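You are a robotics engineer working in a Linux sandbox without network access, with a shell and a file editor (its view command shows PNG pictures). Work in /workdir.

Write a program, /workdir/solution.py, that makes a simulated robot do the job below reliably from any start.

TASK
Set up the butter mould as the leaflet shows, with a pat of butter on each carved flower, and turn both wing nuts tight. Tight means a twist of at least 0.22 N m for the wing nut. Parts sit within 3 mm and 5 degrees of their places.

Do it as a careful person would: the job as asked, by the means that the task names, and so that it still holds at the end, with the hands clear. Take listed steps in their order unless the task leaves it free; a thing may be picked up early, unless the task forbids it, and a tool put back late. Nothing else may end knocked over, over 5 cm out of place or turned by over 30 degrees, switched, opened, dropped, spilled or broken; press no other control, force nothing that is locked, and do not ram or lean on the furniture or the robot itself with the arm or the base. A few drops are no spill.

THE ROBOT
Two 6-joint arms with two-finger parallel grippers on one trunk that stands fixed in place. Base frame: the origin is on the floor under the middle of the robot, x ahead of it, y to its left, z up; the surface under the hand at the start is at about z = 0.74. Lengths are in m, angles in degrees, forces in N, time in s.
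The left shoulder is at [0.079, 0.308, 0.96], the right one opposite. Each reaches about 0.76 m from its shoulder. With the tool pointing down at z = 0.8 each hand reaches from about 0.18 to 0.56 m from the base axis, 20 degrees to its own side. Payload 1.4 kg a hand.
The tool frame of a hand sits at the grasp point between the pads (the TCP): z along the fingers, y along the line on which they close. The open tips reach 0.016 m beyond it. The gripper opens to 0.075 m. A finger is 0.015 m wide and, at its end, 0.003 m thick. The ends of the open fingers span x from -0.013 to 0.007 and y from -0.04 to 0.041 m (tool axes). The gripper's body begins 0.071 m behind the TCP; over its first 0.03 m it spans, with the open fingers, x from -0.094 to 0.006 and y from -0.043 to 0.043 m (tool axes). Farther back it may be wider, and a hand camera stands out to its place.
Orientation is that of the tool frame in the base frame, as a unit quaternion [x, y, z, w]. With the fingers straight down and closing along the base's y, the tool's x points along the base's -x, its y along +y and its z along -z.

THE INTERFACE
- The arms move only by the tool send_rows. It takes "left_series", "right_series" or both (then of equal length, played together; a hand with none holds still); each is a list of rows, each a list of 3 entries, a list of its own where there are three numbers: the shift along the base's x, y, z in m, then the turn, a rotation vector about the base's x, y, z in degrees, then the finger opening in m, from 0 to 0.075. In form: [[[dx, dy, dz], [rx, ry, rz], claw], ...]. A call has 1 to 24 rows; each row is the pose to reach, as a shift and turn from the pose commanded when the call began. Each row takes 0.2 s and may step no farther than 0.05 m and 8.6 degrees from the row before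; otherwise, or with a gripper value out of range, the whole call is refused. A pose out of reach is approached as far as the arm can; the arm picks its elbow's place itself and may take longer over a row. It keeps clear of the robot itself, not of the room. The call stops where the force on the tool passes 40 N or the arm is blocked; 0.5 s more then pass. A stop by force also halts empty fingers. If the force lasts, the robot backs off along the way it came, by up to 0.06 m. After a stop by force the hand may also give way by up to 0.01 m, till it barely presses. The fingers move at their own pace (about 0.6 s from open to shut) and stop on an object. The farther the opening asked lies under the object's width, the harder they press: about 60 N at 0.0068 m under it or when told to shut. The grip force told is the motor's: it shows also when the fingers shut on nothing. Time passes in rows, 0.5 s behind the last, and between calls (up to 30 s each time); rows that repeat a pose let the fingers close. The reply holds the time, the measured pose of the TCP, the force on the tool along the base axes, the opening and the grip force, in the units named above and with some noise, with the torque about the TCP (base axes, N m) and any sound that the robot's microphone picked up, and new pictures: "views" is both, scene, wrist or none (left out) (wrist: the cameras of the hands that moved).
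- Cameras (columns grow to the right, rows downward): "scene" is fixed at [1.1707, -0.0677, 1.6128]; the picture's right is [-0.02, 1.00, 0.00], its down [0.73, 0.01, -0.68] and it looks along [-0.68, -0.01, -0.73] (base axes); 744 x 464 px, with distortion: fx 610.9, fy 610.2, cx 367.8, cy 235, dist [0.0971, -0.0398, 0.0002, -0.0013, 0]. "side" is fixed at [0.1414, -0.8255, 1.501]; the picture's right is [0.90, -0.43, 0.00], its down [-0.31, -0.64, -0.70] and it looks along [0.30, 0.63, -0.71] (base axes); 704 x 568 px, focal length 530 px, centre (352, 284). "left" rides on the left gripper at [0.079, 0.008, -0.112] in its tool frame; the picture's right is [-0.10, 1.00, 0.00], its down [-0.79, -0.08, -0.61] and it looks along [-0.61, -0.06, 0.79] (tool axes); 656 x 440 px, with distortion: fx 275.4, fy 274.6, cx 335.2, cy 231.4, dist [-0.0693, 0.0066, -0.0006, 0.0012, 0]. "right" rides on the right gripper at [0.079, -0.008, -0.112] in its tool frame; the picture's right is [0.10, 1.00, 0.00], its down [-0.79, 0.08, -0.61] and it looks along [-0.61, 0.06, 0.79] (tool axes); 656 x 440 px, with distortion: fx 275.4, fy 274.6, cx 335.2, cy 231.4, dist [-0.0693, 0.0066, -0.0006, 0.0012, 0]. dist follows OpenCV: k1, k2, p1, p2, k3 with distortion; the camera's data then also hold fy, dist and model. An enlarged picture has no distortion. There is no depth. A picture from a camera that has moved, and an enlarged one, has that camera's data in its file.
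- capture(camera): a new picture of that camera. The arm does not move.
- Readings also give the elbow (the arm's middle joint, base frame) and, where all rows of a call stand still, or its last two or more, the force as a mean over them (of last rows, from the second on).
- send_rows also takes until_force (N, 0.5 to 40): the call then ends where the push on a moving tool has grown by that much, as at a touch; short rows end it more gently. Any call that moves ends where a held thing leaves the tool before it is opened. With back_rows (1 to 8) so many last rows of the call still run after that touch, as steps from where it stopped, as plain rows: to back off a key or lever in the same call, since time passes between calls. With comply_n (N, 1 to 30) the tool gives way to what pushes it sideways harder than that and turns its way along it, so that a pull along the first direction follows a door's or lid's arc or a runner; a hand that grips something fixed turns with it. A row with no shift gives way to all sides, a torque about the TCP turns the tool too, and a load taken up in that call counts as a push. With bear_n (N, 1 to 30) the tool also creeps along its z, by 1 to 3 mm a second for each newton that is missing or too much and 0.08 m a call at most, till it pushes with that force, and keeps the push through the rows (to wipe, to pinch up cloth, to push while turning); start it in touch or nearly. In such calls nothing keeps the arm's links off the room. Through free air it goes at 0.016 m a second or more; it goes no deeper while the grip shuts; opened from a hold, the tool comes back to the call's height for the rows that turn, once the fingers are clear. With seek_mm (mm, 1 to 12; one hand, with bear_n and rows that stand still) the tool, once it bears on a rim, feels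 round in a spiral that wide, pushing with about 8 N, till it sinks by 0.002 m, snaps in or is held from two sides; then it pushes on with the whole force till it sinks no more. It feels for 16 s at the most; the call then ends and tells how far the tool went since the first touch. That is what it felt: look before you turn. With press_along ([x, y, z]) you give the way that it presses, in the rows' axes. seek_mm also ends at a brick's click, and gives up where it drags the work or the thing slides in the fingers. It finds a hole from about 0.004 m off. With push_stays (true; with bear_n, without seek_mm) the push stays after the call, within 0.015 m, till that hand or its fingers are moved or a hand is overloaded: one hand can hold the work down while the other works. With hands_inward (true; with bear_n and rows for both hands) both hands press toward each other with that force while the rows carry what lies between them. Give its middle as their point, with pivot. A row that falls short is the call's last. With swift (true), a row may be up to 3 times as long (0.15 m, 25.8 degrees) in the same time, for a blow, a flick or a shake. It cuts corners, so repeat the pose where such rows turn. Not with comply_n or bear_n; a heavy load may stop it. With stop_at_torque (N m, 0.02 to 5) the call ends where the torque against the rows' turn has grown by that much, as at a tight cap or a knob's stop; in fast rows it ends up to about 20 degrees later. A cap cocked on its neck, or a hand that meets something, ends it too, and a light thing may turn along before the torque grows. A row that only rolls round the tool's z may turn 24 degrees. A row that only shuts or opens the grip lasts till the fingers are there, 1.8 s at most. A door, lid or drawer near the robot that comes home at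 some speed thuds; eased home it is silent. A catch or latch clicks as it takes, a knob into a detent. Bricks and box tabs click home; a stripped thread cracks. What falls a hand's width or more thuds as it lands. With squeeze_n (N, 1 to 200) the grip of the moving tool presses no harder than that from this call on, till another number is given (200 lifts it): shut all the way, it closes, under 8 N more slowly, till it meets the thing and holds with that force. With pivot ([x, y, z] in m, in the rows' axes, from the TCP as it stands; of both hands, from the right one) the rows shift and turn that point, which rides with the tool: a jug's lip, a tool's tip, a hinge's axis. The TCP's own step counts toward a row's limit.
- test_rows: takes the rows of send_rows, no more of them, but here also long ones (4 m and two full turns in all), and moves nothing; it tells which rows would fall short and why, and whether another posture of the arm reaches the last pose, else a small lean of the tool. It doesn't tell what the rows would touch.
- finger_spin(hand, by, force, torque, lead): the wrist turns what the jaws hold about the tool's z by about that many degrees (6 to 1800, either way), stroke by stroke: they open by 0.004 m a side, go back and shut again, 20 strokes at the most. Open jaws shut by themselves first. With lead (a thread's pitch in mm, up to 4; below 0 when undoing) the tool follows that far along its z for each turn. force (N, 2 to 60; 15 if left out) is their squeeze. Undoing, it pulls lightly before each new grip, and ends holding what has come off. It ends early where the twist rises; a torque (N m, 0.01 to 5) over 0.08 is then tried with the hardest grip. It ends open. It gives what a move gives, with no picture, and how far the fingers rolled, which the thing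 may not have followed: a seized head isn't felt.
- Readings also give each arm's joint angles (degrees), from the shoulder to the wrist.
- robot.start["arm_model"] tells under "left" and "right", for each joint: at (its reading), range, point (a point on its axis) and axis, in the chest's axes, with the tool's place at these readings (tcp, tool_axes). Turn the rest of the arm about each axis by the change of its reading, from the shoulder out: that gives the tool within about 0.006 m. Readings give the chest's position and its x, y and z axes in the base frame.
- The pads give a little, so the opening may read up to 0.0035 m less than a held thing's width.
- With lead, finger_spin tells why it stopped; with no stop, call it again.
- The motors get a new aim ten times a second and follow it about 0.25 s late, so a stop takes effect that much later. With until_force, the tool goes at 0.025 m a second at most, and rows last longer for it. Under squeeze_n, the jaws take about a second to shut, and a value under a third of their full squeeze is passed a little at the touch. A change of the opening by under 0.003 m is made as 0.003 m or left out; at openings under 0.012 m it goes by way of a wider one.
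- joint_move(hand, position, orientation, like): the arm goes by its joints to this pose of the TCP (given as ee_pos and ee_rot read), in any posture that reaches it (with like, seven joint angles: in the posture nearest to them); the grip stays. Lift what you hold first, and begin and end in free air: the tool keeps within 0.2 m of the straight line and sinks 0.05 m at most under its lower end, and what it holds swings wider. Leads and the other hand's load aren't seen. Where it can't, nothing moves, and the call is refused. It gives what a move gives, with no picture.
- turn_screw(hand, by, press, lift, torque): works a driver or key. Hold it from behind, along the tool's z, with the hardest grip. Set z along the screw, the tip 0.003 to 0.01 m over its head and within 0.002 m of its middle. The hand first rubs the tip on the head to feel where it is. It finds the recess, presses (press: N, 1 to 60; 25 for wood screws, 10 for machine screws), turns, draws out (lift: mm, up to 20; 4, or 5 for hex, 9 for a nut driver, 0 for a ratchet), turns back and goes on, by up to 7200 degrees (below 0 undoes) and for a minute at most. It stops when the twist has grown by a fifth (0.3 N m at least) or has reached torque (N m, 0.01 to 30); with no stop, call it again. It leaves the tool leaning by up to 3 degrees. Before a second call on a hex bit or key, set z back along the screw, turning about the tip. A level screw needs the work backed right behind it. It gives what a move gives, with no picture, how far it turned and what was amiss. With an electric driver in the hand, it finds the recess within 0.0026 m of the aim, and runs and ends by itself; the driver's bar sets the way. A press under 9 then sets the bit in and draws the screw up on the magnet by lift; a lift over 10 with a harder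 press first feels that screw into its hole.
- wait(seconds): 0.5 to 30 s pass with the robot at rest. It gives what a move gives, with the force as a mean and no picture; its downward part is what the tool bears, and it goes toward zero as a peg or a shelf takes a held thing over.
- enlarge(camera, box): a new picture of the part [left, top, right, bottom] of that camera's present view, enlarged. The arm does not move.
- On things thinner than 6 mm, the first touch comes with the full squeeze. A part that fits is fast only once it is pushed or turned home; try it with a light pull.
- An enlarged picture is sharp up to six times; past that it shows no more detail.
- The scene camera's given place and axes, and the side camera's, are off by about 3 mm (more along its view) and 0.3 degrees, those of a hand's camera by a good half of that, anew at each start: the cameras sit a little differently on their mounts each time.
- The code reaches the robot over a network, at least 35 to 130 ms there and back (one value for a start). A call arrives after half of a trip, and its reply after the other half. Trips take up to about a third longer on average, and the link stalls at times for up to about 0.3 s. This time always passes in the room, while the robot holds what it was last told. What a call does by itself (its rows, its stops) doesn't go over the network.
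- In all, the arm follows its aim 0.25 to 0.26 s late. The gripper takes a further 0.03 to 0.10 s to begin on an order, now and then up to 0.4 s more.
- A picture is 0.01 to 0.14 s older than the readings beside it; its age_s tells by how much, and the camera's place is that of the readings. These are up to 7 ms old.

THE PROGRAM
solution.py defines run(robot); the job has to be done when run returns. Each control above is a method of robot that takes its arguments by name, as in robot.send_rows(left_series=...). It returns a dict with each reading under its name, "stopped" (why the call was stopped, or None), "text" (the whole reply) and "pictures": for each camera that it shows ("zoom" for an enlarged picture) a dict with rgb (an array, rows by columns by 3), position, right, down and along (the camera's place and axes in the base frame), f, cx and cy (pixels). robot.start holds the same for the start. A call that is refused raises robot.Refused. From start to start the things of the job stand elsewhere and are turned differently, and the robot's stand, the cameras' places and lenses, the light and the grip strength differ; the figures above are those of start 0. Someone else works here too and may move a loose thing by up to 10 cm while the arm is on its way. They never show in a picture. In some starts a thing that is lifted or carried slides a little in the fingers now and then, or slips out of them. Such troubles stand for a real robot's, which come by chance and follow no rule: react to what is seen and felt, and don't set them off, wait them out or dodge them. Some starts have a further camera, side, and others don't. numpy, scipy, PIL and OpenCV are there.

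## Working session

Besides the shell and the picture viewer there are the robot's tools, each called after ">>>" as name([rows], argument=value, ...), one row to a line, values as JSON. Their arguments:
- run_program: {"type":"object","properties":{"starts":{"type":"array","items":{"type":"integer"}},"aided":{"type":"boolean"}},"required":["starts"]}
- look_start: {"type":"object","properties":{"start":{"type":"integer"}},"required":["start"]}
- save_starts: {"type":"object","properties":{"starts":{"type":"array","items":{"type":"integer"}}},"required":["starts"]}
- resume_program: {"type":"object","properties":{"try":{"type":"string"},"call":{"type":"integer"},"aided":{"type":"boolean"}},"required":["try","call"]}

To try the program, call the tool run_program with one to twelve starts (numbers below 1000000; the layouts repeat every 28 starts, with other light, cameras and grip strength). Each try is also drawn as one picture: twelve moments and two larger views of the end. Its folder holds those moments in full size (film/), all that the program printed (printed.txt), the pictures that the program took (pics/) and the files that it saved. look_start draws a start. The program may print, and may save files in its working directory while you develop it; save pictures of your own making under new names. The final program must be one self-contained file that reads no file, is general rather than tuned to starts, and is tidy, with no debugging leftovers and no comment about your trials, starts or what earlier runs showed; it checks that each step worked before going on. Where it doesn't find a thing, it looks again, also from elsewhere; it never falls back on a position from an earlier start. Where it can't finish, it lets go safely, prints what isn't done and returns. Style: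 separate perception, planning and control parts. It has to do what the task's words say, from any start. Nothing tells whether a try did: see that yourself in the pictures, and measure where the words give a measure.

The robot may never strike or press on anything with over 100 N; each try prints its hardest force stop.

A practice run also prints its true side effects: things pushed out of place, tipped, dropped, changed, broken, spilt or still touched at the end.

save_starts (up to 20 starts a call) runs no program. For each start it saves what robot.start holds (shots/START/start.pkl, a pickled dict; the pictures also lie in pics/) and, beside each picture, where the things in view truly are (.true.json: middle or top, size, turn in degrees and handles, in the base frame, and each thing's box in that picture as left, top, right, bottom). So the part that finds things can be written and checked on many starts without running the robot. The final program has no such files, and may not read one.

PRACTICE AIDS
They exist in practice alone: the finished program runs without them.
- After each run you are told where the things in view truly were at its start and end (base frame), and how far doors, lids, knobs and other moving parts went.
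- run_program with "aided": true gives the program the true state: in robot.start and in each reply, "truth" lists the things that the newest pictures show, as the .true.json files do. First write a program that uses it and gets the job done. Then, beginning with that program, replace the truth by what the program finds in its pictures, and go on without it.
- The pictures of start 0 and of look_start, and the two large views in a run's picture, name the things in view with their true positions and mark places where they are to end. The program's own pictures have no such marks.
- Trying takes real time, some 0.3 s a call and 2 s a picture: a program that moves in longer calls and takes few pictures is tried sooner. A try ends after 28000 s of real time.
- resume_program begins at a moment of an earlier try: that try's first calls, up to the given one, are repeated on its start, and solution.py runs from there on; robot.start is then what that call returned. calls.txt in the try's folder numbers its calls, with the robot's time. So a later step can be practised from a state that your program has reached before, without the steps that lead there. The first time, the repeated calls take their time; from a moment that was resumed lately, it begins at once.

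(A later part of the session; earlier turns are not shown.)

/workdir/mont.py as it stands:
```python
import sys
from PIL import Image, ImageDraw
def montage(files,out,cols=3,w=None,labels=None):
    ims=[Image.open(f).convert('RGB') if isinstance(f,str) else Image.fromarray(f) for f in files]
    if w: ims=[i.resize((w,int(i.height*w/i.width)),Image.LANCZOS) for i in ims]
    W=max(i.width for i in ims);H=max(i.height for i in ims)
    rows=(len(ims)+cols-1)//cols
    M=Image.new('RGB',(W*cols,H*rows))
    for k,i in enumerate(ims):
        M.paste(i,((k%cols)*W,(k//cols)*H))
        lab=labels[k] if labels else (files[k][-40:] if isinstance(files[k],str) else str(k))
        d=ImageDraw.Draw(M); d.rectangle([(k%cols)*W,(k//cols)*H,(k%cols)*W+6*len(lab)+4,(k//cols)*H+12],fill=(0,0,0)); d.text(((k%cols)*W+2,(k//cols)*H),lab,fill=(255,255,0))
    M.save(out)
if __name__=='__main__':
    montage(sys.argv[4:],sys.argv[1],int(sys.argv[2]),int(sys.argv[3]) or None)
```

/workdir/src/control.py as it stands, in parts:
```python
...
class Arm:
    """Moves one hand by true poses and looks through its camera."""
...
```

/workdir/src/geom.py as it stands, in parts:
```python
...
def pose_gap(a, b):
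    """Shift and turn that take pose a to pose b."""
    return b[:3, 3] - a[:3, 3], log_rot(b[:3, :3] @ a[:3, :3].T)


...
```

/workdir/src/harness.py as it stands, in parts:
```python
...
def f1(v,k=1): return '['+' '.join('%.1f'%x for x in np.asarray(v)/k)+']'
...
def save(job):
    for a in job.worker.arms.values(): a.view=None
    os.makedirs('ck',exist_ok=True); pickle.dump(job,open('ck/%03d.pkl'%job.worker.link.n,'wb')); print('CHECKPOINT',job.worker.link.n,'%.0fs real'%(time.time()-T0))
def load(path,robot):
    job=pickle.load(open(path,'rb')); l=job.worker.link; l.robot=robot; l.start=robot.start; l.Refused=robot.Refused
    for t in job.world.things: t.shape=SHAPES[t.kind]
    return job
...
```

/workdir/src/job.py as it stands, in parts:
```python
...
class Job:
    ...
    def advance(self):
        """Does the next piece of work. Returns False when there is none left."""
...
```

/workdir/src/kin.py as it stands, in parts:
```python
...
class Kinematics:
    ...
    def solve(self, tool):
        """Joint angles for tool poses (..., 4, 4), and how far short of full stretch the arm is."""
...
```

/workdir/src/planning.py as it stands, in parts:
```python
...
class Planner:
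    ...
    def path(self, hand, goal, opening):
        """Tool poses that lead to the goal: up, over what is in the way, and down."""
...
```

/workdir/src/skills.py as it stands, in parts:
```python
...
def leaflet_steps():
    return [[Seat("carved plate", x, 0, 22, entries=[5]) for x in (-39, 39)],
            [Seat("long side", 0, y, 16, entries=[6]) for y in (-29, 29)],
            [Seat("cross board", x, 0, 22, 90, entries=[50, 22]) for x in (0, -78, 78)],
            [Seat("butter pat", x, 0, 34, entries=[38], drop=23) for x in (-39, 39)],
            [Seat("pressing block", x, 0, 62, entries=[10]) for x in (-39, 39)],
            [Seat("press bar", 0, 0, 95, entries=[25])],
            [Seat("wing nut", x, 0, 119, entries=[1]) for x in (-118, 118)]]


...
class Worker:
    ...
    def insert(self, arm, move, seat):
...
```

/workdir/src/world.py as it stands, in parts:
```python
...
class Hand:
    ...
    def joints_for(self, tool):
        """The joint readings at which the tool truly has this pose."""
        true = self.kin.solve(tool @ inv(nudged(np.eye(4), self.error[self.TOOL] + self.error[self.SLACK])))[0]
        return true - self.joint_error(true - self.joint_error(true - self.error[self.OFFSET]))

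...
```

>>> run_program(starts=[3], aided=true)

```text
start 3: the program crashed; ended at 234 s after 124 calls; force stops 0; side effects: bm side0 is still touched; picture: runs/008_start3/film.png
truly, at the start (base frame, m): mould base middle [0.481, -0.015, 0.8], turned -87.0 degrees; long side middle [0.375, 0.405, 0.776], turned -9.0 degrees; long side middle [0.367, 0.355, 0.776], turned -9.0 degrees; cross board middle [0.36, 0.306, 0.773], turned -9.0 degrees; cross board middle [0.352, 0.256, 0.773], turned -9.0 degrees; cross board middle [0.345, 0.207, 0.773], turned -9.0 degrees; carved plate middle [0.542, 0.42, 0.746], turned -51.0 degrees; butter pat middle [0.366, -0.286, 0.762], turned -1.0 degrees; pressing block middle [0.528, 0.28, 0.756], turned -10.0 degrees; carved plate middle [0.518, -0.24, 0.746], turned 33.0 degrees; butter pat middle [0.365, -0.372, 0.762], turned -1.0 degrees; pressing block middle [0.595, -0.492, 0.756], turned -109.0 degrees; press bar middle [0.259, -0.282, 0.747], turned -98.0 degrees; wing nut middle [0.358, 0.015, 0.749], turned 55.0 degrees; wing nut middle [0.284, 0.021, 0.749], turned -166.0 degrees; board stand middle [0.36, 0.306, 0.75], turned -99.0 degrees
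truly, at the end (base frame, m): mould base middle [0.375, -0.015, 0.8], turned -82.0 degrees; long side middle [0.35, -0.023, 0.804], turned -82.0 degrees; long side middle [0.367, 0.355, 0.776], turned -9.0 degrees; cross board middle [0.36, 0.306, 0.773], turned -9.0 degrees; cross board middle [0.352, 0.256, 0.773], turned -9.0 degrees; cross board middle [0.345, 0.207, 0.773], turned -9.0 degrees; carved plate middle [0.37, 0.023, 0.77], turned -81.0 degrees; butter pat middle [0.366, -0.286, 0.762], turned -1.0 degrees; pressing block middle [0.528, 0.28, 0.756], turned -10.0 degrees; carved plate middle [0.38, -0.054, 0.77], turned 98.0 degrees; butter pat middle [0.365, -0.372, 0.762], turned -1.0 degrees; pressing block middle [0.595, -0.492, 0.756], turned -109.0 degrees; press bar middle [0.259, -0.282, 0.747], turned -98.0 degrees; wing nut middle [0.5, -0.359, 0.749], turned -159.0 degrees; wing nut middle [0.482, -0.463, 0.749], turned 179.0 degrees; little fir middle [0.33, -0.64, 0.767], turned -90.0 degrees
9 3.7 7.7] [1.1 -0.9 -0.1]
[109 212s] look l long  1.00/71 base 0.99/192 | bad: []
[110 215s] down [4.6 3.3 15.8] [1.1 -1.1 -0.1] entry 6 cmd -1 F [-0.5 1.7 11.4]
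[110 215s] look l long  1.00/71 base 0.99/192 | bad: []
[110 215s] down [4.3 3.6 16.4] [1.1 -1.1 -0.1] entry 6 cmd -1 F [-0.5 1.7 11.4]
[111 216s] look l long  0.99/72 base 0.99/193 | bad: []
[111 216s] align [4.2 3.6 7.6] [0.9 -1.1 -0.1]
[112 217s] look l long  0.99/72 base 0.99/194 | bad: []
[112 217s] align [4.4 3.5 7.6] [0.8 -1.0 -0.1]
[113 218s] look l long  0.99/72 base 0.99/193 | bad: []
[113 218s] align [4.6 3.5 7.5] [0.8 -1.1 -0.1]
[114 220s] look l long  0.99/72 base 0.99/192 | bad: []
[114 220s] align [4.6 3.5 7.5] [0.7 -1.0 -0.2]
[115 221s] look l long  0.99/72 base 0.99/195 | bad: []
[115 221s] align [4.7 3.4 7.4] [0.8 -1.1 -0.1]
[116 222s] look l long  0.99/70 base 0.99/193 | bad: []
[117 224s] down [5.6 2.9 15.6] [0.9 -1.3 -0.2] entry 6 cmd -1 F [0.3 0.3 14.6]
[117 224s] look l long  0.97/75 base 0.99/193 | bad: []
[117 224s] down [5.1 3.3 16.2] [0.9 -1.3 -0.2] entry 6 cmd -1 F [0.3 0.3 14.6]
[118 226s] look l long  0.97/70 base 0.99/193 | bad: []
[118 226s] align [5.1 3.2 7.4] [0.7 -1.2 -0.2]
[119 227s] look l long  0.98/70 base 0.99/193 | bad: []
[119 227s] align [5.3 3.2 7.3] [0.7 -1.3 -0.2]
[120 228s] look l long  0.98/70 base 0.99/193 | bad: []
[120 228s] align [5.3 3.1 7.2] [0.8 -1.4 -0.2]
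[121 229s] look l long  0.99/73 base 0.99/193 | bad: []
[121 229s] align [5.4 3.1 7.3] [0.6 -1.2 -0.2]
[122 230s] look l long  0.98/71 base 0.99/195 | bad: []
[122 230s] align [5.6 3.1 7.2] [0.6 -1.3 -0.2]
[123 231s] look l long  0.99/71 base 1.00/193 | bad: []
[124 234s] down [6.1 2.5 15.3] [0.9 -1.4 -0.3] entry 6 cmd -1 F [0.8 0.2 16.0]
[124 234s] look l long  0.98/73 base 0.99/192 | bad: []
[124 234s] down [5.8 3.0 15.9] [0.9 -1.4 -0.2] entry 6 cmd -1 F [0.8 0.2 16.0]
Traceback (most recent call last):
  File "solution.py", line 8, in run
    save(job); job.advance()
               ~~~~~~~~~~~^^
  File "/workdir/src/job.py", line 50, in advance
    self.worker.insert(arm, move, seat)
    ~~~~~~~~~~~~~~~~~~^^^^^^^^^^^^^^^^^
  File "/workdir/src/skills.py", line 160, in insert
    raise Trouble("the %s does not go in" % thing.kind)
skills.Trouble: the long side does not go in
```

```bash
cd /workdir/runs/008_start3; head -125 printed.txt | cut -c1-150; ls ck
```

```text
CHECKPOINT 0 1s real
[0 0s] === move wing nut right cost 6.5 lean 15 w 46 [349.1 21.5 749.0] -> [503.9 -370.8 749.0] None
[2 9s] look r wing  0.95/82 | bad: []
[3 11s] look r wing  0.94/93 | bad: []
[4 13s] grasp miss [-0.5 0.2 -0.7] [-0.1 0.3 0.0]
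[5 14s] width 44.2 46.0
[6 16s] look r wing  0.58/86 | bad: ['wing ']
[8 25s] look r wing  0.60/86 | bad: []
[11 30s] look r wing  0.68/81 | bad: []
CHECKPOINT 11 25s real
[11 30s] === move wing nut right cost 6.8 lean -15 w 46 [287.1 9.7 749.1] -> [480.0 -471.5 749.0] None
[13 38s] look r wing  0.92/58 | bad: []
[14 40s] look r wing  0.96/86 | bad: []
[17 44s] grasp miss [1.0 0.1 -0.0] [-0.0 -0.1 0.0]
[18 46s] width 44.8 46.0
[19 47s] look r wing  0.97/87 | bad: []
[21 54s] look r wing  0.98/81 | bad: []
[24 59s] look r wing  0.84/74 | bad: []
CHECKPOINT 24 46s real
[25 63s] look l base 0.86/481 | bad: []
[26 68s] look r base 0.90/507 | bad: []
[29 74s] width 15.7 16
[31 78s] width 15.7 16
[32 81s] base [375.1 -16.7 740.0] -81.4 site [365.0 -15.0 740.0] -80.0 0.0
[35 86s] look l base 0.86/434 | bad: []
[36 88s] look r base 0.90/504 | bad: []
CHECKPOINT 36 69s real
[36 88s] === move carved plate left cost 0.0 lean 10 w 46 [541.6 419.4 739.9] -> [370.4 24.1 762.8] 0
[38 95s] look l carve 0.97/114 | bad: []
[39 96s] look l carve 0.94/133 | bad: []
[41 99s] grasp miss [0.4 0.2 0.2] [-0.0 -0.1 -0.1]
[42 100s] width 45.1 46.0
[43 102s] look l carve 0.93/99 | bad: []
[44 106s] look l carve 0.95/83 base 0.88/306 | bad: []
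[45 108s] look l carve 1.00/61 base 0.78/325 | bad: []
[45 108s] align [-6.3 1.5 -0.1] [0.1 0.6 0.0]
[46 109s] look l carve 1.00/68 base 0.84/324 | bad: []
[46 109s] align [-1.6 0.1 0.0] [0.1 0.1 0.0]
[47 110s] look l carve 0.98/70 base 0.83/319 | bad: []
[47 110s] align [-0.5 0.2 -0.2] [0.1 -0.1 -0.0]
[48 111s] look l carve 0.98/70 base 0.83/319 | bad: []
[48 111s] align [-0.5 0.2 -0.1] [0.0 -0.0 0.0]
[49 112s] look l carve 0.99/69 base 0.84/320 | bad: []
[49 112s] align [-0.4 0.2 -0.1] [0.0 -0.0 0.1]
[50 114s] look l carve 0.99/69 base 0.84/321 | bad: []
[51 115s] down [0.0 0.4 -0.0] [0.1 -0.1 0.1] entry 5 cmd -2 F [-1.0 0.7 2.4]
[51 115s] look l carve 0.98/59 base 0.83/297 | bad: []
[51 115s] down [-0.0 0.3 0.4] [0.1 -0.1 0.1] entry 5 cmd -2 F [-1.0 0.7 2.4]
[52 116s] down [-0.0 0.3 0.5] [0.1 -0.1 0.1] entry 0 cmd 0 F [0.1 0.5 1.1]
[54 119s] look l carve 1.00/113 base 0.91/337 | bad: []
[54 119s] placed [-0.1 0.3 1.4] [0.1 -0.0 0.2]
    truth [0.37, 0.024, 0.77] -82.0 0 [0.764, 0.776] est [370.1 24.1 770.6] -81.6
CHECKPOINT 54 99s real
[54 119s] === move carved plate right cost 0.0 lean 10 w 46 [517.9 -239.9 739.8] -> [380.9 -53.2 763.2] 1
[56 127s] look r carve 1.00/107 | bad: ['wing ']
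[57 129s] look r carve 1.00/124 | bad: ['wing ', 'slate']
[61 133s] grasp miss [0.5 -0.5 -0.0] [0.0 0.0 0.1]
[62 135s] width 45.1 46.0
[63 136s] look r carve 1.00/98 | bad: ['slate']
[64 141s] look r carve 0.92/99 base 0.93/255 | bad: []
[65 143s] look r carve 0.85/69 base 0.88/270 | bad: []
[65 143s] align [-0.0 -0.4 0.1] [-0.2 -0.1 0.2]
[66 144s] look r carve 1.00/65 base 0.86/268 | bad: []
[66 144s] align [-0.7 0.7 0.4] [0.1 0.1 0.3]
[67 145s] look r carve 0.99/69 base 0.85/262 | bad: []
[67 145s] align [0.5 -1.7 -1.1] [-0.2 -0.1 0.1]
[68 147s] look r carve 1.00/65 base 0.86/272 | bad: []
[68 147s] align [-0.5 0.3 -0.1] [0.1 -0.0 -0.0]
[69 148s] look r carve 0.96/67 base 0.86/270 | bad: []
[69 148s] align [-0.5 0.0 0.2] [0.1 0.1 -0.0]
[70 149s] look r carve 0.85/68 base 0.87/268 | bad: []
[71 151s] down [-0.2 -0.3 1.3] [-0.1 -0.1 -0.2] entry 5 cmd -2 F [0.7 1.1 0.4]
[71 151s] look r carve 1.00/60 base 0.84/281 | bad: []
[71 151s] down [-0.1 -0.3 1.4] [-0.1 -0.2 -0.2] entry 5 cmd -2 F [0.7 1.1 0.4]
[72 152s] down [0.1 0.3 0.4] [0.1 -0.2 -0.2] entry 0 cmd 0 F [-0.3 -0.8 1.4]
[74 155s] look r carve 1.00/111 base 0.95/275 | bad: []
[74 155s] placed [-0.1 0.0 0.7] [0.1 -0.1 -0.1]
    truth [0.381, -0.053, 0.77] 98.0 0 [0.764, 0.776] est [380.9 -53.2 770.1] 98.1
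CHECKPOINT 74 134s real
[74 155s] === move long side left cost 0.0 lean 10 w 10 [374.3 404.6 747.9] -> [346.7 -18.6 757.5] 0
[76 163s] look l long  0.98/150 | bad: []
[77 164s] look l long  1.00/200 | bad: []
[79 168s] grasp miss [-0.6 0.8 -0.0] [0.2 0.2 0.1]
[80 169s] width 9.3 10.0
[81 170s] look l long  0.98/71 | bad: []
[82 176s] look l long  0.99/72 base 1.00/199 | bad: []
[83 178s] look l long  0.99/72 base 0.99/193 | bad: []
[83 178s] align [-3.1 9.6 8.4] [1.1 -0.0 0.4]
[84 179s] look l long  0.99/74 base 0.99/193 | bad: []
[84 179s] align [-1.9 8.2 8.2] [1.3 -0.2 0.5]
[85 180s] look l long  0.98/71 base 0.99/191 | bad: []
[85 180s] align [-1.6 8.0 8.2] [1.5 -0.1 0.5]
[86 181s] look l long  0.99/70 base 1.00/191 | bad: []
[86 181s] align [1.1 4.6 8.1] [1.3 -0.3 0.1]
[87 182s] look l long  0.99/72 base 0.99/192 | bad: []
[87 182s] align [1.1 4.5 8.2] [1.4 -0.4 0.1]
[88 184s] look l long  0.99/73 base 0.99/192 | bad: []
[89 186s] down [2.1 4.2 16.3] [1.6 -0.5 -0.1] entry 6 cmd -1 F [1.1 0.7 9.1]
[89 186s] look l long  1.00/75 base 0.99/192 | bad: []
[89 186s] down [1.7 4.5 16.9] [1.6 -0.6 0.0] entry 6 cmd -1 F [1.1 0.7 9.1]
[90 187s] look l long  1.00/71 base 0.99/192 | bad: []
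[90 187s] align [1.7 4.5 8.2] [1.4 -0.6 0.0]
[91 188s] look l long  0.99/73 base 0.99/192 | bad: []
[91 188s] align [2.0 4.5 8.3] [1.3 -0.3 -0.0]
[92 190s] look l long  0.99/73 base 0.99/192 | bad: []
[92 190s] align [2.3 4.5 8.1] [1.3 -0.5 -0.0]
[93 191s] look l long  0.99/73 base 0.99/193 | bad: []
[93 191s] align [2.5 4.4 8.0] [0.9 -0.7 0.0]
[94 192s] look l long  0.99/71 base 0.99/192 | bad: []
[94 192s] align [2.7 4.3 8.0] [1.0 -0.6 0.1]
[95 193s] look l long  0.99/71 base 0.99/192 | bad: []
[96 196s] down [3.3 3.4 16.2] [1.5 -0.8 0.1] entry 6 cmd -1 F [1.3 -0.2 10.5]
[96 196s] look l long  0.99/71 base 0.99/193 | bad: []
[96 196s] down [2.9 4.3 16.8] [1.6 -0.8 -0.0] entry 6 cmd -1 F [1.3 -0.2 10.5]
[97 197s] look l long  0.99/71 base 0.98/192 | bad: []
[97 197s] align [2.9 4.2 8.0] [1.6 -0.7 -0.0]
[98 198s] look l long  0.99/69 base 0.99/193 | bad: []
[98 198s] align [3.1 4.1 7.8] [1.0 -0.8 -0.0]
[99 199s] look l long  0.99/71 base 0.99/192 | bad: []
[99 199s] align [3.2 4.1 7.8] [1.1 -0.9 -0.0]
[100 200s] look l long  1.00/70 base 0.99/193 | bad: []
[100 200s] align [3.2 4.0 7.8] [1.1 -0.9 -0.0]
[101 202s] look l long  1.00/70 base 0.99/193 | bad: []
[101 202s] align [3.3 4.0 7.8] [1.1 -0.9 -0.0]
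[102 203s] look l long  1.00/71 base 0.99/192 | bad: []
000.pkl
011.pkl
024.pkl
036.pkl
054.pkl
074.pkl
```

```bash
cd /workdir/runs/008_start3; python ../../mont.py ../../v/m.png 2 780 ov/044.jpg ov/045.jpg ov/082.jpg ov/083.jpg
```

```text
(no output)
```

View /workdir/v/m.png

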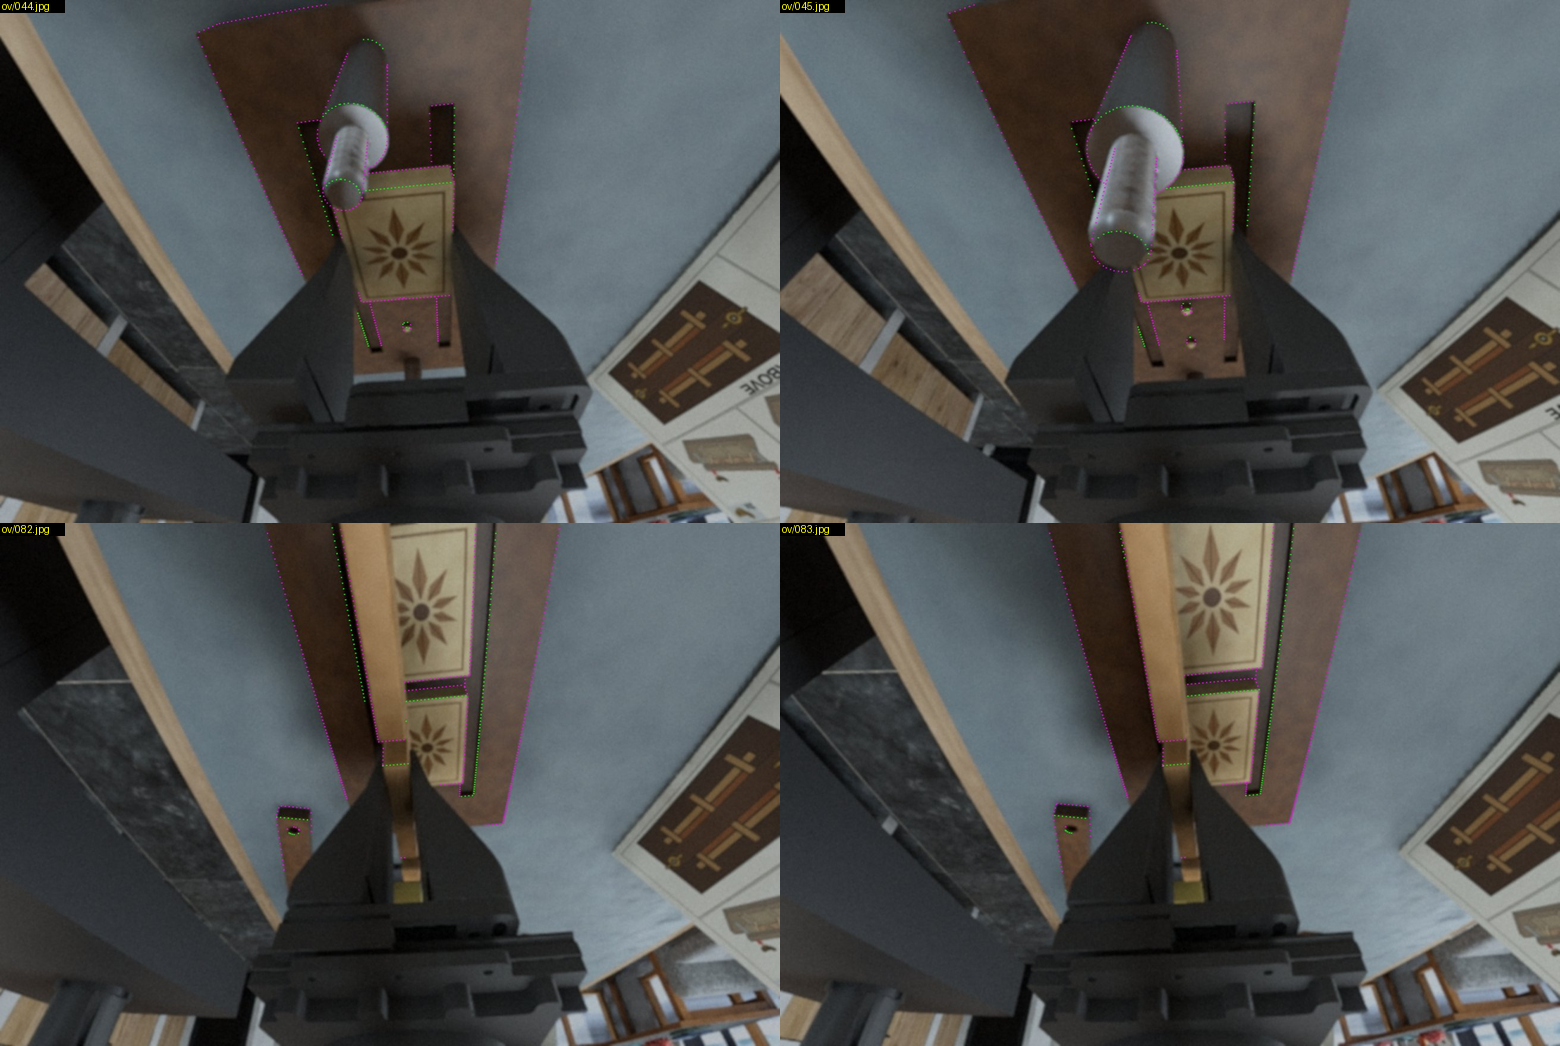

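```bash
cd /workdir/runs/008_start3; sed -n '1,3p;80,84p' calls.txt | cut -c1-300; python - <<'E'
import sys; sys.path.insert(0,'/workdir/src')
from harness import *
np.set_printoptions(precision=2)
for n in (11,24,36,54,74):
    job=pickle.load(open('ck/%03d.pkl'%n,'rb'))
    for a in job.worker.arms.values():
        d,r=pose_gap(a.hand.reading,a.aim)
        print(n,a.name[0],f1(d,MM),f1(r,DEG),'f',a.lag.state[:,0]/DEG,'sag',a.lag.state[:,1]/DEG)
for h in job.world.hands.values(): print(h.error[:6]/DEG,h.error[6:10]/DEG,h.error[10:13]/MM,h.error[22:25]/MM)
E
```

```text
1 3.9 s send_rows
2 8.9 s send_rows
3 10.7 s send_rows
80 168.7 s send_rows
81 170.3 s send_rows
82 176.0 s send_rows
83 177.8 s send_rows
84 179.0 s send_rows
11 l [1.0 -1.6 0.5] [-0.3 -0.3 0.2] f [0.13 0.26 0.21 0.11 0.2  0.16] sag [ 0.   -0.35  0.3  -0.09  0.   -0.06]
11 r [1.2 0.1 4.0] [-0.2 -0.5 0.2] f [0.13 0.38 0.17 0.15 0.19 0.15] sag [ 0.22 -0.11  0.05 -0.05 -0.28  0.03]
24 l [1.1 -1.4 0.6] [-0.3 -0.3 0.2] f [0.13 0.26 0.21 0.11 0.2  0.16] sag [ 0.   -0.35  0.3  -0.09  0.   -0.06]
24 r [1.1 -0.3 3.6] [-0.4 -0.5 0.1] f [ 0.01  0.37  0.04  0.18  0.19 -0.02] sag [-0.03 -0.16 -0.16  0.24 -0.2  -0.12]
36 l [-0.0 -0.2 2.1] [-0.2 -0.5 -0.0] f [0.13 0.39 0.1  0.09 0.19 0.21] sag [-0.05 -0.14  0.28 -0.25  0.15  0.12]
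36 r [0.2 0.6 3.5] [0.2 -0.2 -0.1] f [ 0.01  0.39  0.03  0.16  0.06 -0.03] sag [ 0.03  0.09 -0.35  0.35  0.04  0.08]
54 l [0.7 -1.8 3.0] [-0.2 -0.2 0.1] f [0.01 0.33 0.11 0.09 0.06 0.05] sag [-0.11 -0.05 -0.26  0.13  0.03 -0.25]
54 r [-0.6 -0.1 0.7] [0.1 -0.2 0.0] f [ 0.01  0.39  0.03  0.15  0.06 -0.02] sag [-0.23 -0.28 -0.17 -0.01  0.04 -0.31]
74 l [-0.7 -1.1 0.3] [-0.1 0.0 0.2] f [0.01 0.33 0.11 0.09 0.06 0.05] sag [-0.07  0.18 -0.01  0.15 -0.07 -0.33]
74 r [0.8 0.7 2.8] [0.2 -0.2 -0.0] f [0.04 0.24 0.08 0.08 0.05 0.08] sag [ 0.   -0.07 -0.09  0.08  0.07 -0.05]
[ 0.15  2.9  -1.48  2.82  2.33 -4.08] [-0.11 -0.05  0.26 -0.12] [-2.12  2.17 -1.98] [ 0.17 -0.09  0.15]
[-0.93 -2.22  2.34 -2.09  2.89 -1.  ] [ 0.11 -0.07  0.41  0.48] [0.84 0.44 0.03] [-0.14  0.05 -0.12]
```

```bash
cd /workdir; cat >> src/harness.py <<'E'
GOLOG=[]
_go=Arm.go
def go_logged(s,tools,*a,**k):
    q0=s.hand.joints_for(s.hand.tool); r=_go(s,tools,*a,**k)
    GOLOG.append(dict(n=s.link.n,arm=s.name,q0=q0,qs=[s.hand.joints_for(t) for t in tools],aim=s.kin.solve(s.aim)[0],q=s.hand.joints_for(s.hand.tool),free=k.get('free',True),lag=s.lag.state.copy(),force=s.hand.force))
    if VERB:
        d,t=pose_gap(tools[-1],s.hand.tool); g=GOLOG[-1]
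        print('   go miss',f1(d,MM),f1(t,DEG),'dq',np.round((g['q']-g['qs'][-1])/DEG,2).tolist(),'aim-q',np.round((g['aim']-g['q'])/DEG,2).tolist())
    pickle.dump(GOLOG,open('go.pkl','wb'))
    return r
Arm.go=go_logged
_look=Arm.look
def look_logged(s):
    p=s.hand.tool; _look(s); d,t=pose_gap(p,s.hand.tool)
    if VERB: print('   look moved tool',f1(d,MM),f1(t,DEG))
Arm.look=look_logged
VERB=True
E
sed -i 's/entries=\[6\]/entries=[18, 6]/' src/skills.py
cat > solution.py <<'E'
import sys; sys.path.insert(0,'/workdir/src')
from harness import *
def run(robot):
    job=load('/workdir/runs/008_start3/ck/074.pkl',robot); job.steps[1]=leaflet_steps()[1]
    for i in range(1):
        save(job); job.advance()
    save(job)
E
```

```text
(no output)
```

>>> resume_program(try="008_start3", call=74, aided=true)

```text
start 3: the program crashed; ended at 229 s after 48 calls; force stops 0; side effects: bm side0 is still touched; picture: runs/009_start3/film.png
truly, at the start (base frame, m): mould base middle [0.481, -0.015, 0.8], turned -87.0 degrees; long side middle [0.375, 0.405, 0.776], turned -9.0 degrees; long side middle [0.367, 0.355, 0.776], turned -9.0 degrees; cross board middle [0.36, 0.306, 0.773], turned -9.0 degrees; cross board middle [0.352, 0.256, 0.773], turned -9.0 degrees; cross board middle [0.345, 0.207, 0.773], turned -9.0 degrees; carved plate middle [0.542, 0.42, 0.746], turned -51.0 degrees; butter pat middle [0.366, -0.286, 0.762], turned -1.0 degrees; pressing block middle [0.528, 0.28, 0.756], turned -10.0 degrees; carved plate middle [0.518, -0.24, 0.746], turned 33.0 degrees; butter pat middle [0.365, -0.372, 0.762], turned -1.0 degrees; pressing block middle [0.595, -0.492, 0.756], turned -109.0 degrees; press bar middle [0.259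, -0.282, 0.747], turned -98.0 degrees; wing nut middle [0.358, 0.015, 0.749], turned 55.0 degrees; wing nut middle [0.284, 0.021, 0.749], turned -166.0 degrees; board stand middle [0.36, 0.306, 0.75], turned -99.0 degrees
truly, at the end (base frame, m): mould base middle [0.375, -0.015, 0.8], turned -82.0 degrees; long side middle [0.348, -0.019, 0.793], turned -82.0 degrees; long side middle [0.367, 0.355, 0.776], turned -9.0 degrees; cross board middle [0.36, 0.306, 0.773], turned -9.0 degrees; cross board middle [0.352, 0.256, 0.773], turned -9.0 degrees; cross board middle [0.345, 0.207, 0.773], turned -9.0 degrees; carved plate middle [0.37, 0.024, 0.77], turned -82.0 degrees; butter pat middle [0.366, -0.286, 0.762], turned -1.0 degrees; pressing block middle [0.528, 0.28, 0.756], turned -10.0 degrees; carved plate middle [0.381, -0.053, 0.77], turned 98.0 degrees; butter pat middle [0.365, -0.372, 0.762], turned -1.0 degrees; pressing block middle [0.595, -0.492, 0.756], turned -109.0 degrees; press bar middle [0.259, -0.282, 0.747], turned -98.0 degrees; wing nut middle [0.5, -0.359, 0.749], turned -159.0 degrees; wing nut middle [0.482, -0.463, 0.749], turned 179.0 degrees; little fir middle [0.33, -0.64, 0.767], turned -90.0 degrees
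01, -0.49, -0.49, 0.54, -0.18, 0.01] aim-q [-0.06, 0.52, 0.02, -0.2, 0.1, 0.04]
[117 222s] down [2.2 0.6 4.5] [0.1 -0.5 -0.0] entry 6 cmd -1 F [-0.7 -0.3 1.7]
   look moved tool [-0.2 0.4 0.2] [0.1 0.1 -0.0]
[117 222s] look l long  1.00/71 base 1.00/193 | bad: []
[117 222s] down [1.8 0.3 4.7] [-0.0 -0.4 -0.0] entry 6 cmd -1 F [-0.7 -0.3 1.7]
   go miss [-0.3 -0.2 -1.2] [-0.3 0.1 -0.1] dq [0.05, -0.06, 0.38, -0.47, -0.29, 0.06] aim-q [-0.05, -0.48, -0.7, 0.7, 0.22, 0.05]
   look moved tool [-0.0 0.1 -0.7] [0.0 0.0 -0.0]
[118 224s] look l long  0.99/72 base 0.97/241 | bad: []
[118 224s] align [0.4 -0.5 -2.0] [-0.2 -0.2 -0.1]
   go miss [-0.2 0.3 -0.8] [-0.3 0.3 0.1] dq [0.17, -0.04, 0.25, -0.23, -0.43, 0.02] aim-q [-0.14, -0.33, -0.55, 0.63, 0.38, 0.14]
   look moved tool [-0.2 -0.3 0.2] [0.0 -0.1 -0.1]
[119 225s] look l long  0.99/72 base 0.97/239 | bad: []
[119 225s] align [0.1 -0.6 -0.7] [-0.3 -0.2 -0.0]
   go miss [-0.5 0.6 0.2] [0.2 0.1 -0.2] dq [-0.03, 0.02, -0.07, 0.29, 0.04, 0.18] aim-q [0.05, -0.0, -0.36, 0.19, -0.04, -0.04]
   look moved tool [0.4 0.2 0.2] [-0.1 0.0 0.2]
[120 226s] look l long  0.99/74 base 0.99/239 | bad: []
[120 226s] align [-1.0 -0.1 0.4] [-0.1 0.1 -0.0]
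   go miss [0.1 -0.0 1.3] [0.0 0.0 -0.0] dq [0.01, -0.04, -0.25, 0.34, -0.01, 0.03] aim-q [0.02, -0.0, -0.22, 0.07, 0.04, 0.13]
   look moved tool [0.3 0.3 -0.1] [0.0 0.0 0.0]
[121 227s] look l long  0.99/73 base 0.99/192 | bad: []
[121 227s] align [-0.3 0.4 1.2] [-0.0 0.1 0.0]
   go miss [0.5 -1.3 6.0] [-0.1 -0.1 0.0] dq [-0.05, -0.36, -0.79, 0.97, 0.01, -0.07] aim-q [0.0, 0.41, 0.31, -0.61, 0.08, 0.13]
[122 229s] down [1.5 0.4 4.9] [0.1 -0.2 0.0] entry 6 cmd -1 F [0.8 -1.3 1.2]
   look moved tool [0.3 0.6 0.2] [0.0 -0.0 -0.0]
[122 229s] look l long  0.99/73 base 0.99/194 | bad: []
[122 229s] down [1.0 0.8 5.1] [0.1 -0.2 -0.0] entry 6 cmd -1 F [0.8 -1.3 1.2]
Traceback (most recent call last):
  File "solution.py", line 6, in run
    save(job); job.advance()
               ~~~~~~~~~~~^^
  File "/workdir/src/job.py", line 50, in advance
    self.worker.insert(arm, move, seat)
    ~~~~~~~~~~~~~~~~~~^^^^^^^^^^^^^^^^^
  File "/workdir/src/skills.py", line 160, in insert
    raise Trouble("the %s does not go in" % thing.kind)
skills.Trouble: the long side does not go in
```

```bash
cd /workdir/runs/009_start3; head -90 printed.txt | grep -v '\] look' | cut -c1-170
```

```text
CHECKPOINT 74 108s real
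[74 155s] === move long side left cost 0.0 lean 10 w 10 [374.3 404.6 747.9] -> [346.7 -18.6 757.5] 0
   go miss [0.4 -0.3 1.6] [-0.1 -0.4 0.1] dq [-0.06, -0.25, -0.16, 0.0, 0.14, -0.18] aim-q [-0.18, -0.03, 0.09, -0.09, -0.01, -0.11]
   go miss [-0.6 -0.9 -1.1] [0.1 0.3 0.5] dq [-0.17, 0.19, 0.01, 0.06, 0.27, -0.64] aim-q [0.08, 0.01, -0.04, 0.09, -0.35, 0.29]
   look moved tool [2.6 -9.4 0.9] [-1.0 -0.7 0.0]
   go miss [-2.2 0.5 -2.2] [-0.0 0.5 0.0] dq [0.14, 0.28, 0.18, 0.05, 0.08, 0.11] aim-q [0.01, 0.31, -0.16, 0.11, 0.12, -0.15]
   look moved tool [1.0 -3.2 1.3] [-0.0 -0.2 0.0]
   go miss [0.0 0.8 -0.2] [0.1 0.2 0.1] dq [0.03, 0.21, -0.29, 0.27, 0.22, -0.07] aim-q [0.18, 0.22, 0.12, -0.12, -0.19, 0.13]
[78 166s] grasp miss [0.0 0.8 -0.2] [0.1 0.2 0.1]
[79 167s] width 9.3 10.0
   go miss [-1.8 0.9 -2.3] [0.0 0.2 -0.1] dq [0.19, 0.16, 0.37, -0.3, 0.02, 0.32] aim-q [0.09, -0.43, -0.63, 0.51, -0.04, -0.13]
   look moved tool [0.7 -2.8 0.1] [-0.3 -0.1 0.1]
   go miss [5.2 4.7 -2.6] [0.9 -0.2 0.1] dq [0.61, 0.64, -0.47, 0.38, 0.66, 0.59] aim-q [0.16, 0.06, -0.14, -0.04, -0.06, 0.18]
   look moved tool [4.9 7.9 -0.9] [0.9 -0.6 0.1]
   go miss [1.7 -0.3 0.6] [-0.4 -0.2 0.1] dq [0.2, -0.15, 0.12, -0.39, -0.14, 0.07] aim-q [-0.14, 0.25, -0.36, 0.36, -0.05, -0.0]
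   look moved tool [2.4 3.4 -0.6] [0.3 -0.2 0.0]
[82 176s] align [-2.4 4.7 -0.2] [0.3 -0.2 0.1]
   go miss [0.8 -0.0 0.5] [-0.1 -0.3 0.1] dq [0.02, -0.17, 0.21, -0.31, 0.17, -0.04] aim-q [-0.04, 0.34, -0.89, 0.82, -0.24, 0.1]
   look moved tool [-0.1 0.2 -0.8] [-0.0 0.1 -0.1]
[83 177s] align [0.0 0.9 -0.5] [0.2 -0.2 -0.0]
   go miss [1.0 -0.7 1.2] [0.0 0.2 -0.0] dq [0.1, 0.34, -0.87, 0.7, -0.16, 0.12] aim-q [-0.16, -0.09, 0.02, 0.01, 0.02, -0.08]
   look moved tool [0.2 0.3 0.0] [0.1 -0.1 0.0]
[84 179s] align [0.4 1.1 1.2] [-0.0 0.2 -0.0]
   go miss [0.1 -0.3 0.3] [-0.2 0.2 0.1] dq [0.1, 0.05, -0.18, 0.15, -0.3, -0.0] aim-q [-0.14, -0.57, -0.07, 0.03, 0.22, 0.04]
   look moved tool [-0.5 -0.0 -0.1] [0.0 0.0 -0.1]
[85 180s] align [0.3 -0.7 0.2] [-0.3 -0.1 -0.0]
   go miss [-0.3 -0.1 -0.2] [-0.1 0.2 -0.1] dq [0.06, 0.02, -0.01, 0.04, -0.29, 0.07] aim-q [-0.09, -0.45, -0.16, 0.07, 0.2, -0.03]
   look moved tool [-0.3 -0.1 -0.1] [0.0 -0.0 -0.0]
[86 181s] align [0.2 -0.8 -0.4] [-0.2 -0.1 -0.1]
   go miss [-0.5 -0.2 -0.3] [-0.2 0.2 -0.1] dq [0.04, -0.01, 0.08, -0.05, -0.28, 0.06] aim-q [-0.06, -0.06, -0.68, 0.52, 0.19, -0.0]
   look moved tool [0.0 -0.1 0.2] [-0.0 -0.0 -0.0]
   go miss [-0.6 -1.2 0.8] [-0.2 0.2 -0.1] dq [-0.07, 0.02, -0.23, 0.17, -0.23, -0.04] aim-q [-0.02, 0.11, 0.01, -0.06, 0.08, 0.02]
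[88 184s] down [1.2 -0.9 11.7] [-0.2 -0.2 -0.1] entry 18 cmd 11 F [0.6 -0.3 -0.6]
   look moved tool [0.4 0.5 -0.0] [-0.0 -0.0 0.0]
[88 184s] down [0.9 -0.4 11.6] [-0.2 -0.2 -0.0] entry 18 cmd 11 F [0.6 -0.3 -0.6]
   go miss [-0.1 -0.9 0.5] [-0.3 0.1 -0.0] dq [0.02, -0.09, 0.02, -0.13, -0.26, 0.01] aim-q [-0.06, 0.21, -0.19, 0.23, 0.16, 0.02]
   look moved tool [0.1 0.1 0.2] [-0.0 0.1 -0.0]
[89 185s] align [1.1 -0.3 0.6] [-0.2 -0.3 -0.0]
   go miss [-1.4 0.3 -1.2] [0.2 0.2 -0.1] dq [-0.09, 0.13, 0.06, 0.12, -0.04, -0.04] aim-q [0.07, 0.02, -0.3, 0.38, -0.06, 0.08]
   look moved tool [0.6 0.9 -0.1] [0.1 -0.0 0.1]
[90 186s] align [-1.5 -0.7 -1.2] [-0.2 0.3 0.0]
   go miss [0.8 -1.2 0.8] [-0.5 -0.2 -0.0] dq [0.04, -0.25, 0.25, -0.52, -0.15, 0.03] aim-q [-0.04, -0.29, -0.91, 0.66, 0.1, -0.02]
   look moved tool [0.1 0.0 -0.5] [0.1 -0.0 -0.0]
[91 188s] align [1.7 0.8 0.0] [0.2 -0.5 -0.0]
   go miss [0.8 -0.7 0.8] [-0.2 -0.1 0.0] dq [0.04, -0.06, -0.07, -0.12, -0.05, 0.01] aim-q [-0.03, 0.21, -0.65, 0.63, -0.03, 0.03]
   look moved tool [-0.2 -0.2 0.2] [-0.0 0.0 -0.0]
[92 189s] align [1.3 0.5 0.8] [0.1 -0.2 -0.0]
   go miss [-0.4 0.2 0.3] [0.3 0.3 0.0] dq [0.01, 0.31, -0.63, 0.77, -0.07, -0.02] aim-q [-0.03, -0.2, 0.28, -0.22, 0.02, 0.03]
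   look moved tool [-0.1 0.0 -0.1] [-0.0 -0.0 0.0]
[93 190s] align [-0.6 -0.7 0.3] [-0.2 0.3 0.0]
   go miss [0.2 -1.2 0.6] [-0.2 -0.1 -0.0] dq [-0.05, -0.0, -0.14, -0.05, -0.08, -0.03] aim-q [0.02, -0.45, -0.16, 0.31, 0.03, 0.0]
   look moved tool [-0.0 0.6 -0.5] [0.1 0.0 0.0]
   go miss [0.6 -1.6 5.5] [-0.2 -0.1 0.0] dq [-0.06, -0.31, -0.78, 0.86, -0.04, -0.06] aim-q [0.02, 0.36, 0.51, -0.58, 0.02, 0.04]
[95 193s] down [1.9 0.4 4.4] [0.1 -0.2 -0.0] entry 6 cmd -1 F [0.5 -0.2 2.1]
   look moved tool [0.5 0.0 0.7] [-0.0 -0.1 -0.0]
[95 193s] down [2.0 0.9 5.1] [0.1 -0.3 -0.1] entry 6 cmd -1 F [0.5 -0.2 2.1]
   go miss [-0.6 -0.0 -1.3] [0.3 0.3 -0.1] dq [-0.05, 0.39, -0.38, 0.37, -0.05, 0.04] aim-q [-0.02, -0.83, -0.16, 0.06, 0.0, -0.05]
   look moved tool [-0.1 0.3 -0.6] [0.0 -0.0 0.1]
[96 194s] align [-0.7 -0.8 -1.8] [-0.2 0.3 -0.0]
   go miss [-0.7 0.2 -0.8] [0.1 0.1 -0.0] dq [-0.07, 0.09, 0.04, 0.02, 0.05, -0.06] aim-q [0.03, -0.54, -0.24, 0.2, -0.02, 0.04]
   look moved tool [-0.0 0.1 -0.1] [-0.0 0.0 -0.0]
[97 195s] align [-0.5 -0.7 -1.0] [-0.1 0.2 -0.0]
   go miss [-0.5 -0.3 0.3] [0.1 0.0 -0.0] dq [-0.08, 0.01, -0.1, 0.13, 0.03, -0.08] aim-q [0.03, -0.5, -0.28, 0.13, 0.01, 0.05]
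   look moved tool [0.3 0.0 0.0] [-0.0 0.0 -0.0]
[98 196s] align [0.3 -0.2 0.3] [-0.0 0.0 -0.0]
   go miss [0.3 -1.5 5.4] [-0.2 -0.0 -0.0] dq [-0.04, -0.35, -0.69, 0.82, -0.11, -0.06] aim-q [-0.0, 0.38, 0.45, -0.61, 0.09, 0.03]
[99 198s] down [1.8 0.1 4.4] [0.0 -0.2 -0.0] entry 6 cmd -1 F [0.5 0.2 1.4]
   look moved tool [0.2 0.4 0.7] [0.1 -0.0 -0.0]
```

```bash
cd /workdir; df -h . | tail -1; ls runs/008_start3/pics | head -8; cat runs/008_start3/pics/001_right.json | cut -c1-700; python - <<'E'
import cv2,numpy as np
from mont import montage
ims=[cv2.imread('runs/008_start3/ov/%03d.jpg'%n)[250:560,480:860,::-1] for n in (3,6,11,14,19,24)]
montage([np.ascontiguousarray(i) for i in ims],'v/m.png',3,500)
E
```

```text
/dev/vda        252G  2.2G   79G   3% /
000_left.json
000_left.png
000_right.json
000_right.png
000_scene.json
000_scene.png
000_side.json
000_side.pngcat: runs/008_start3/pics/001_right.json: No such file or directory
```

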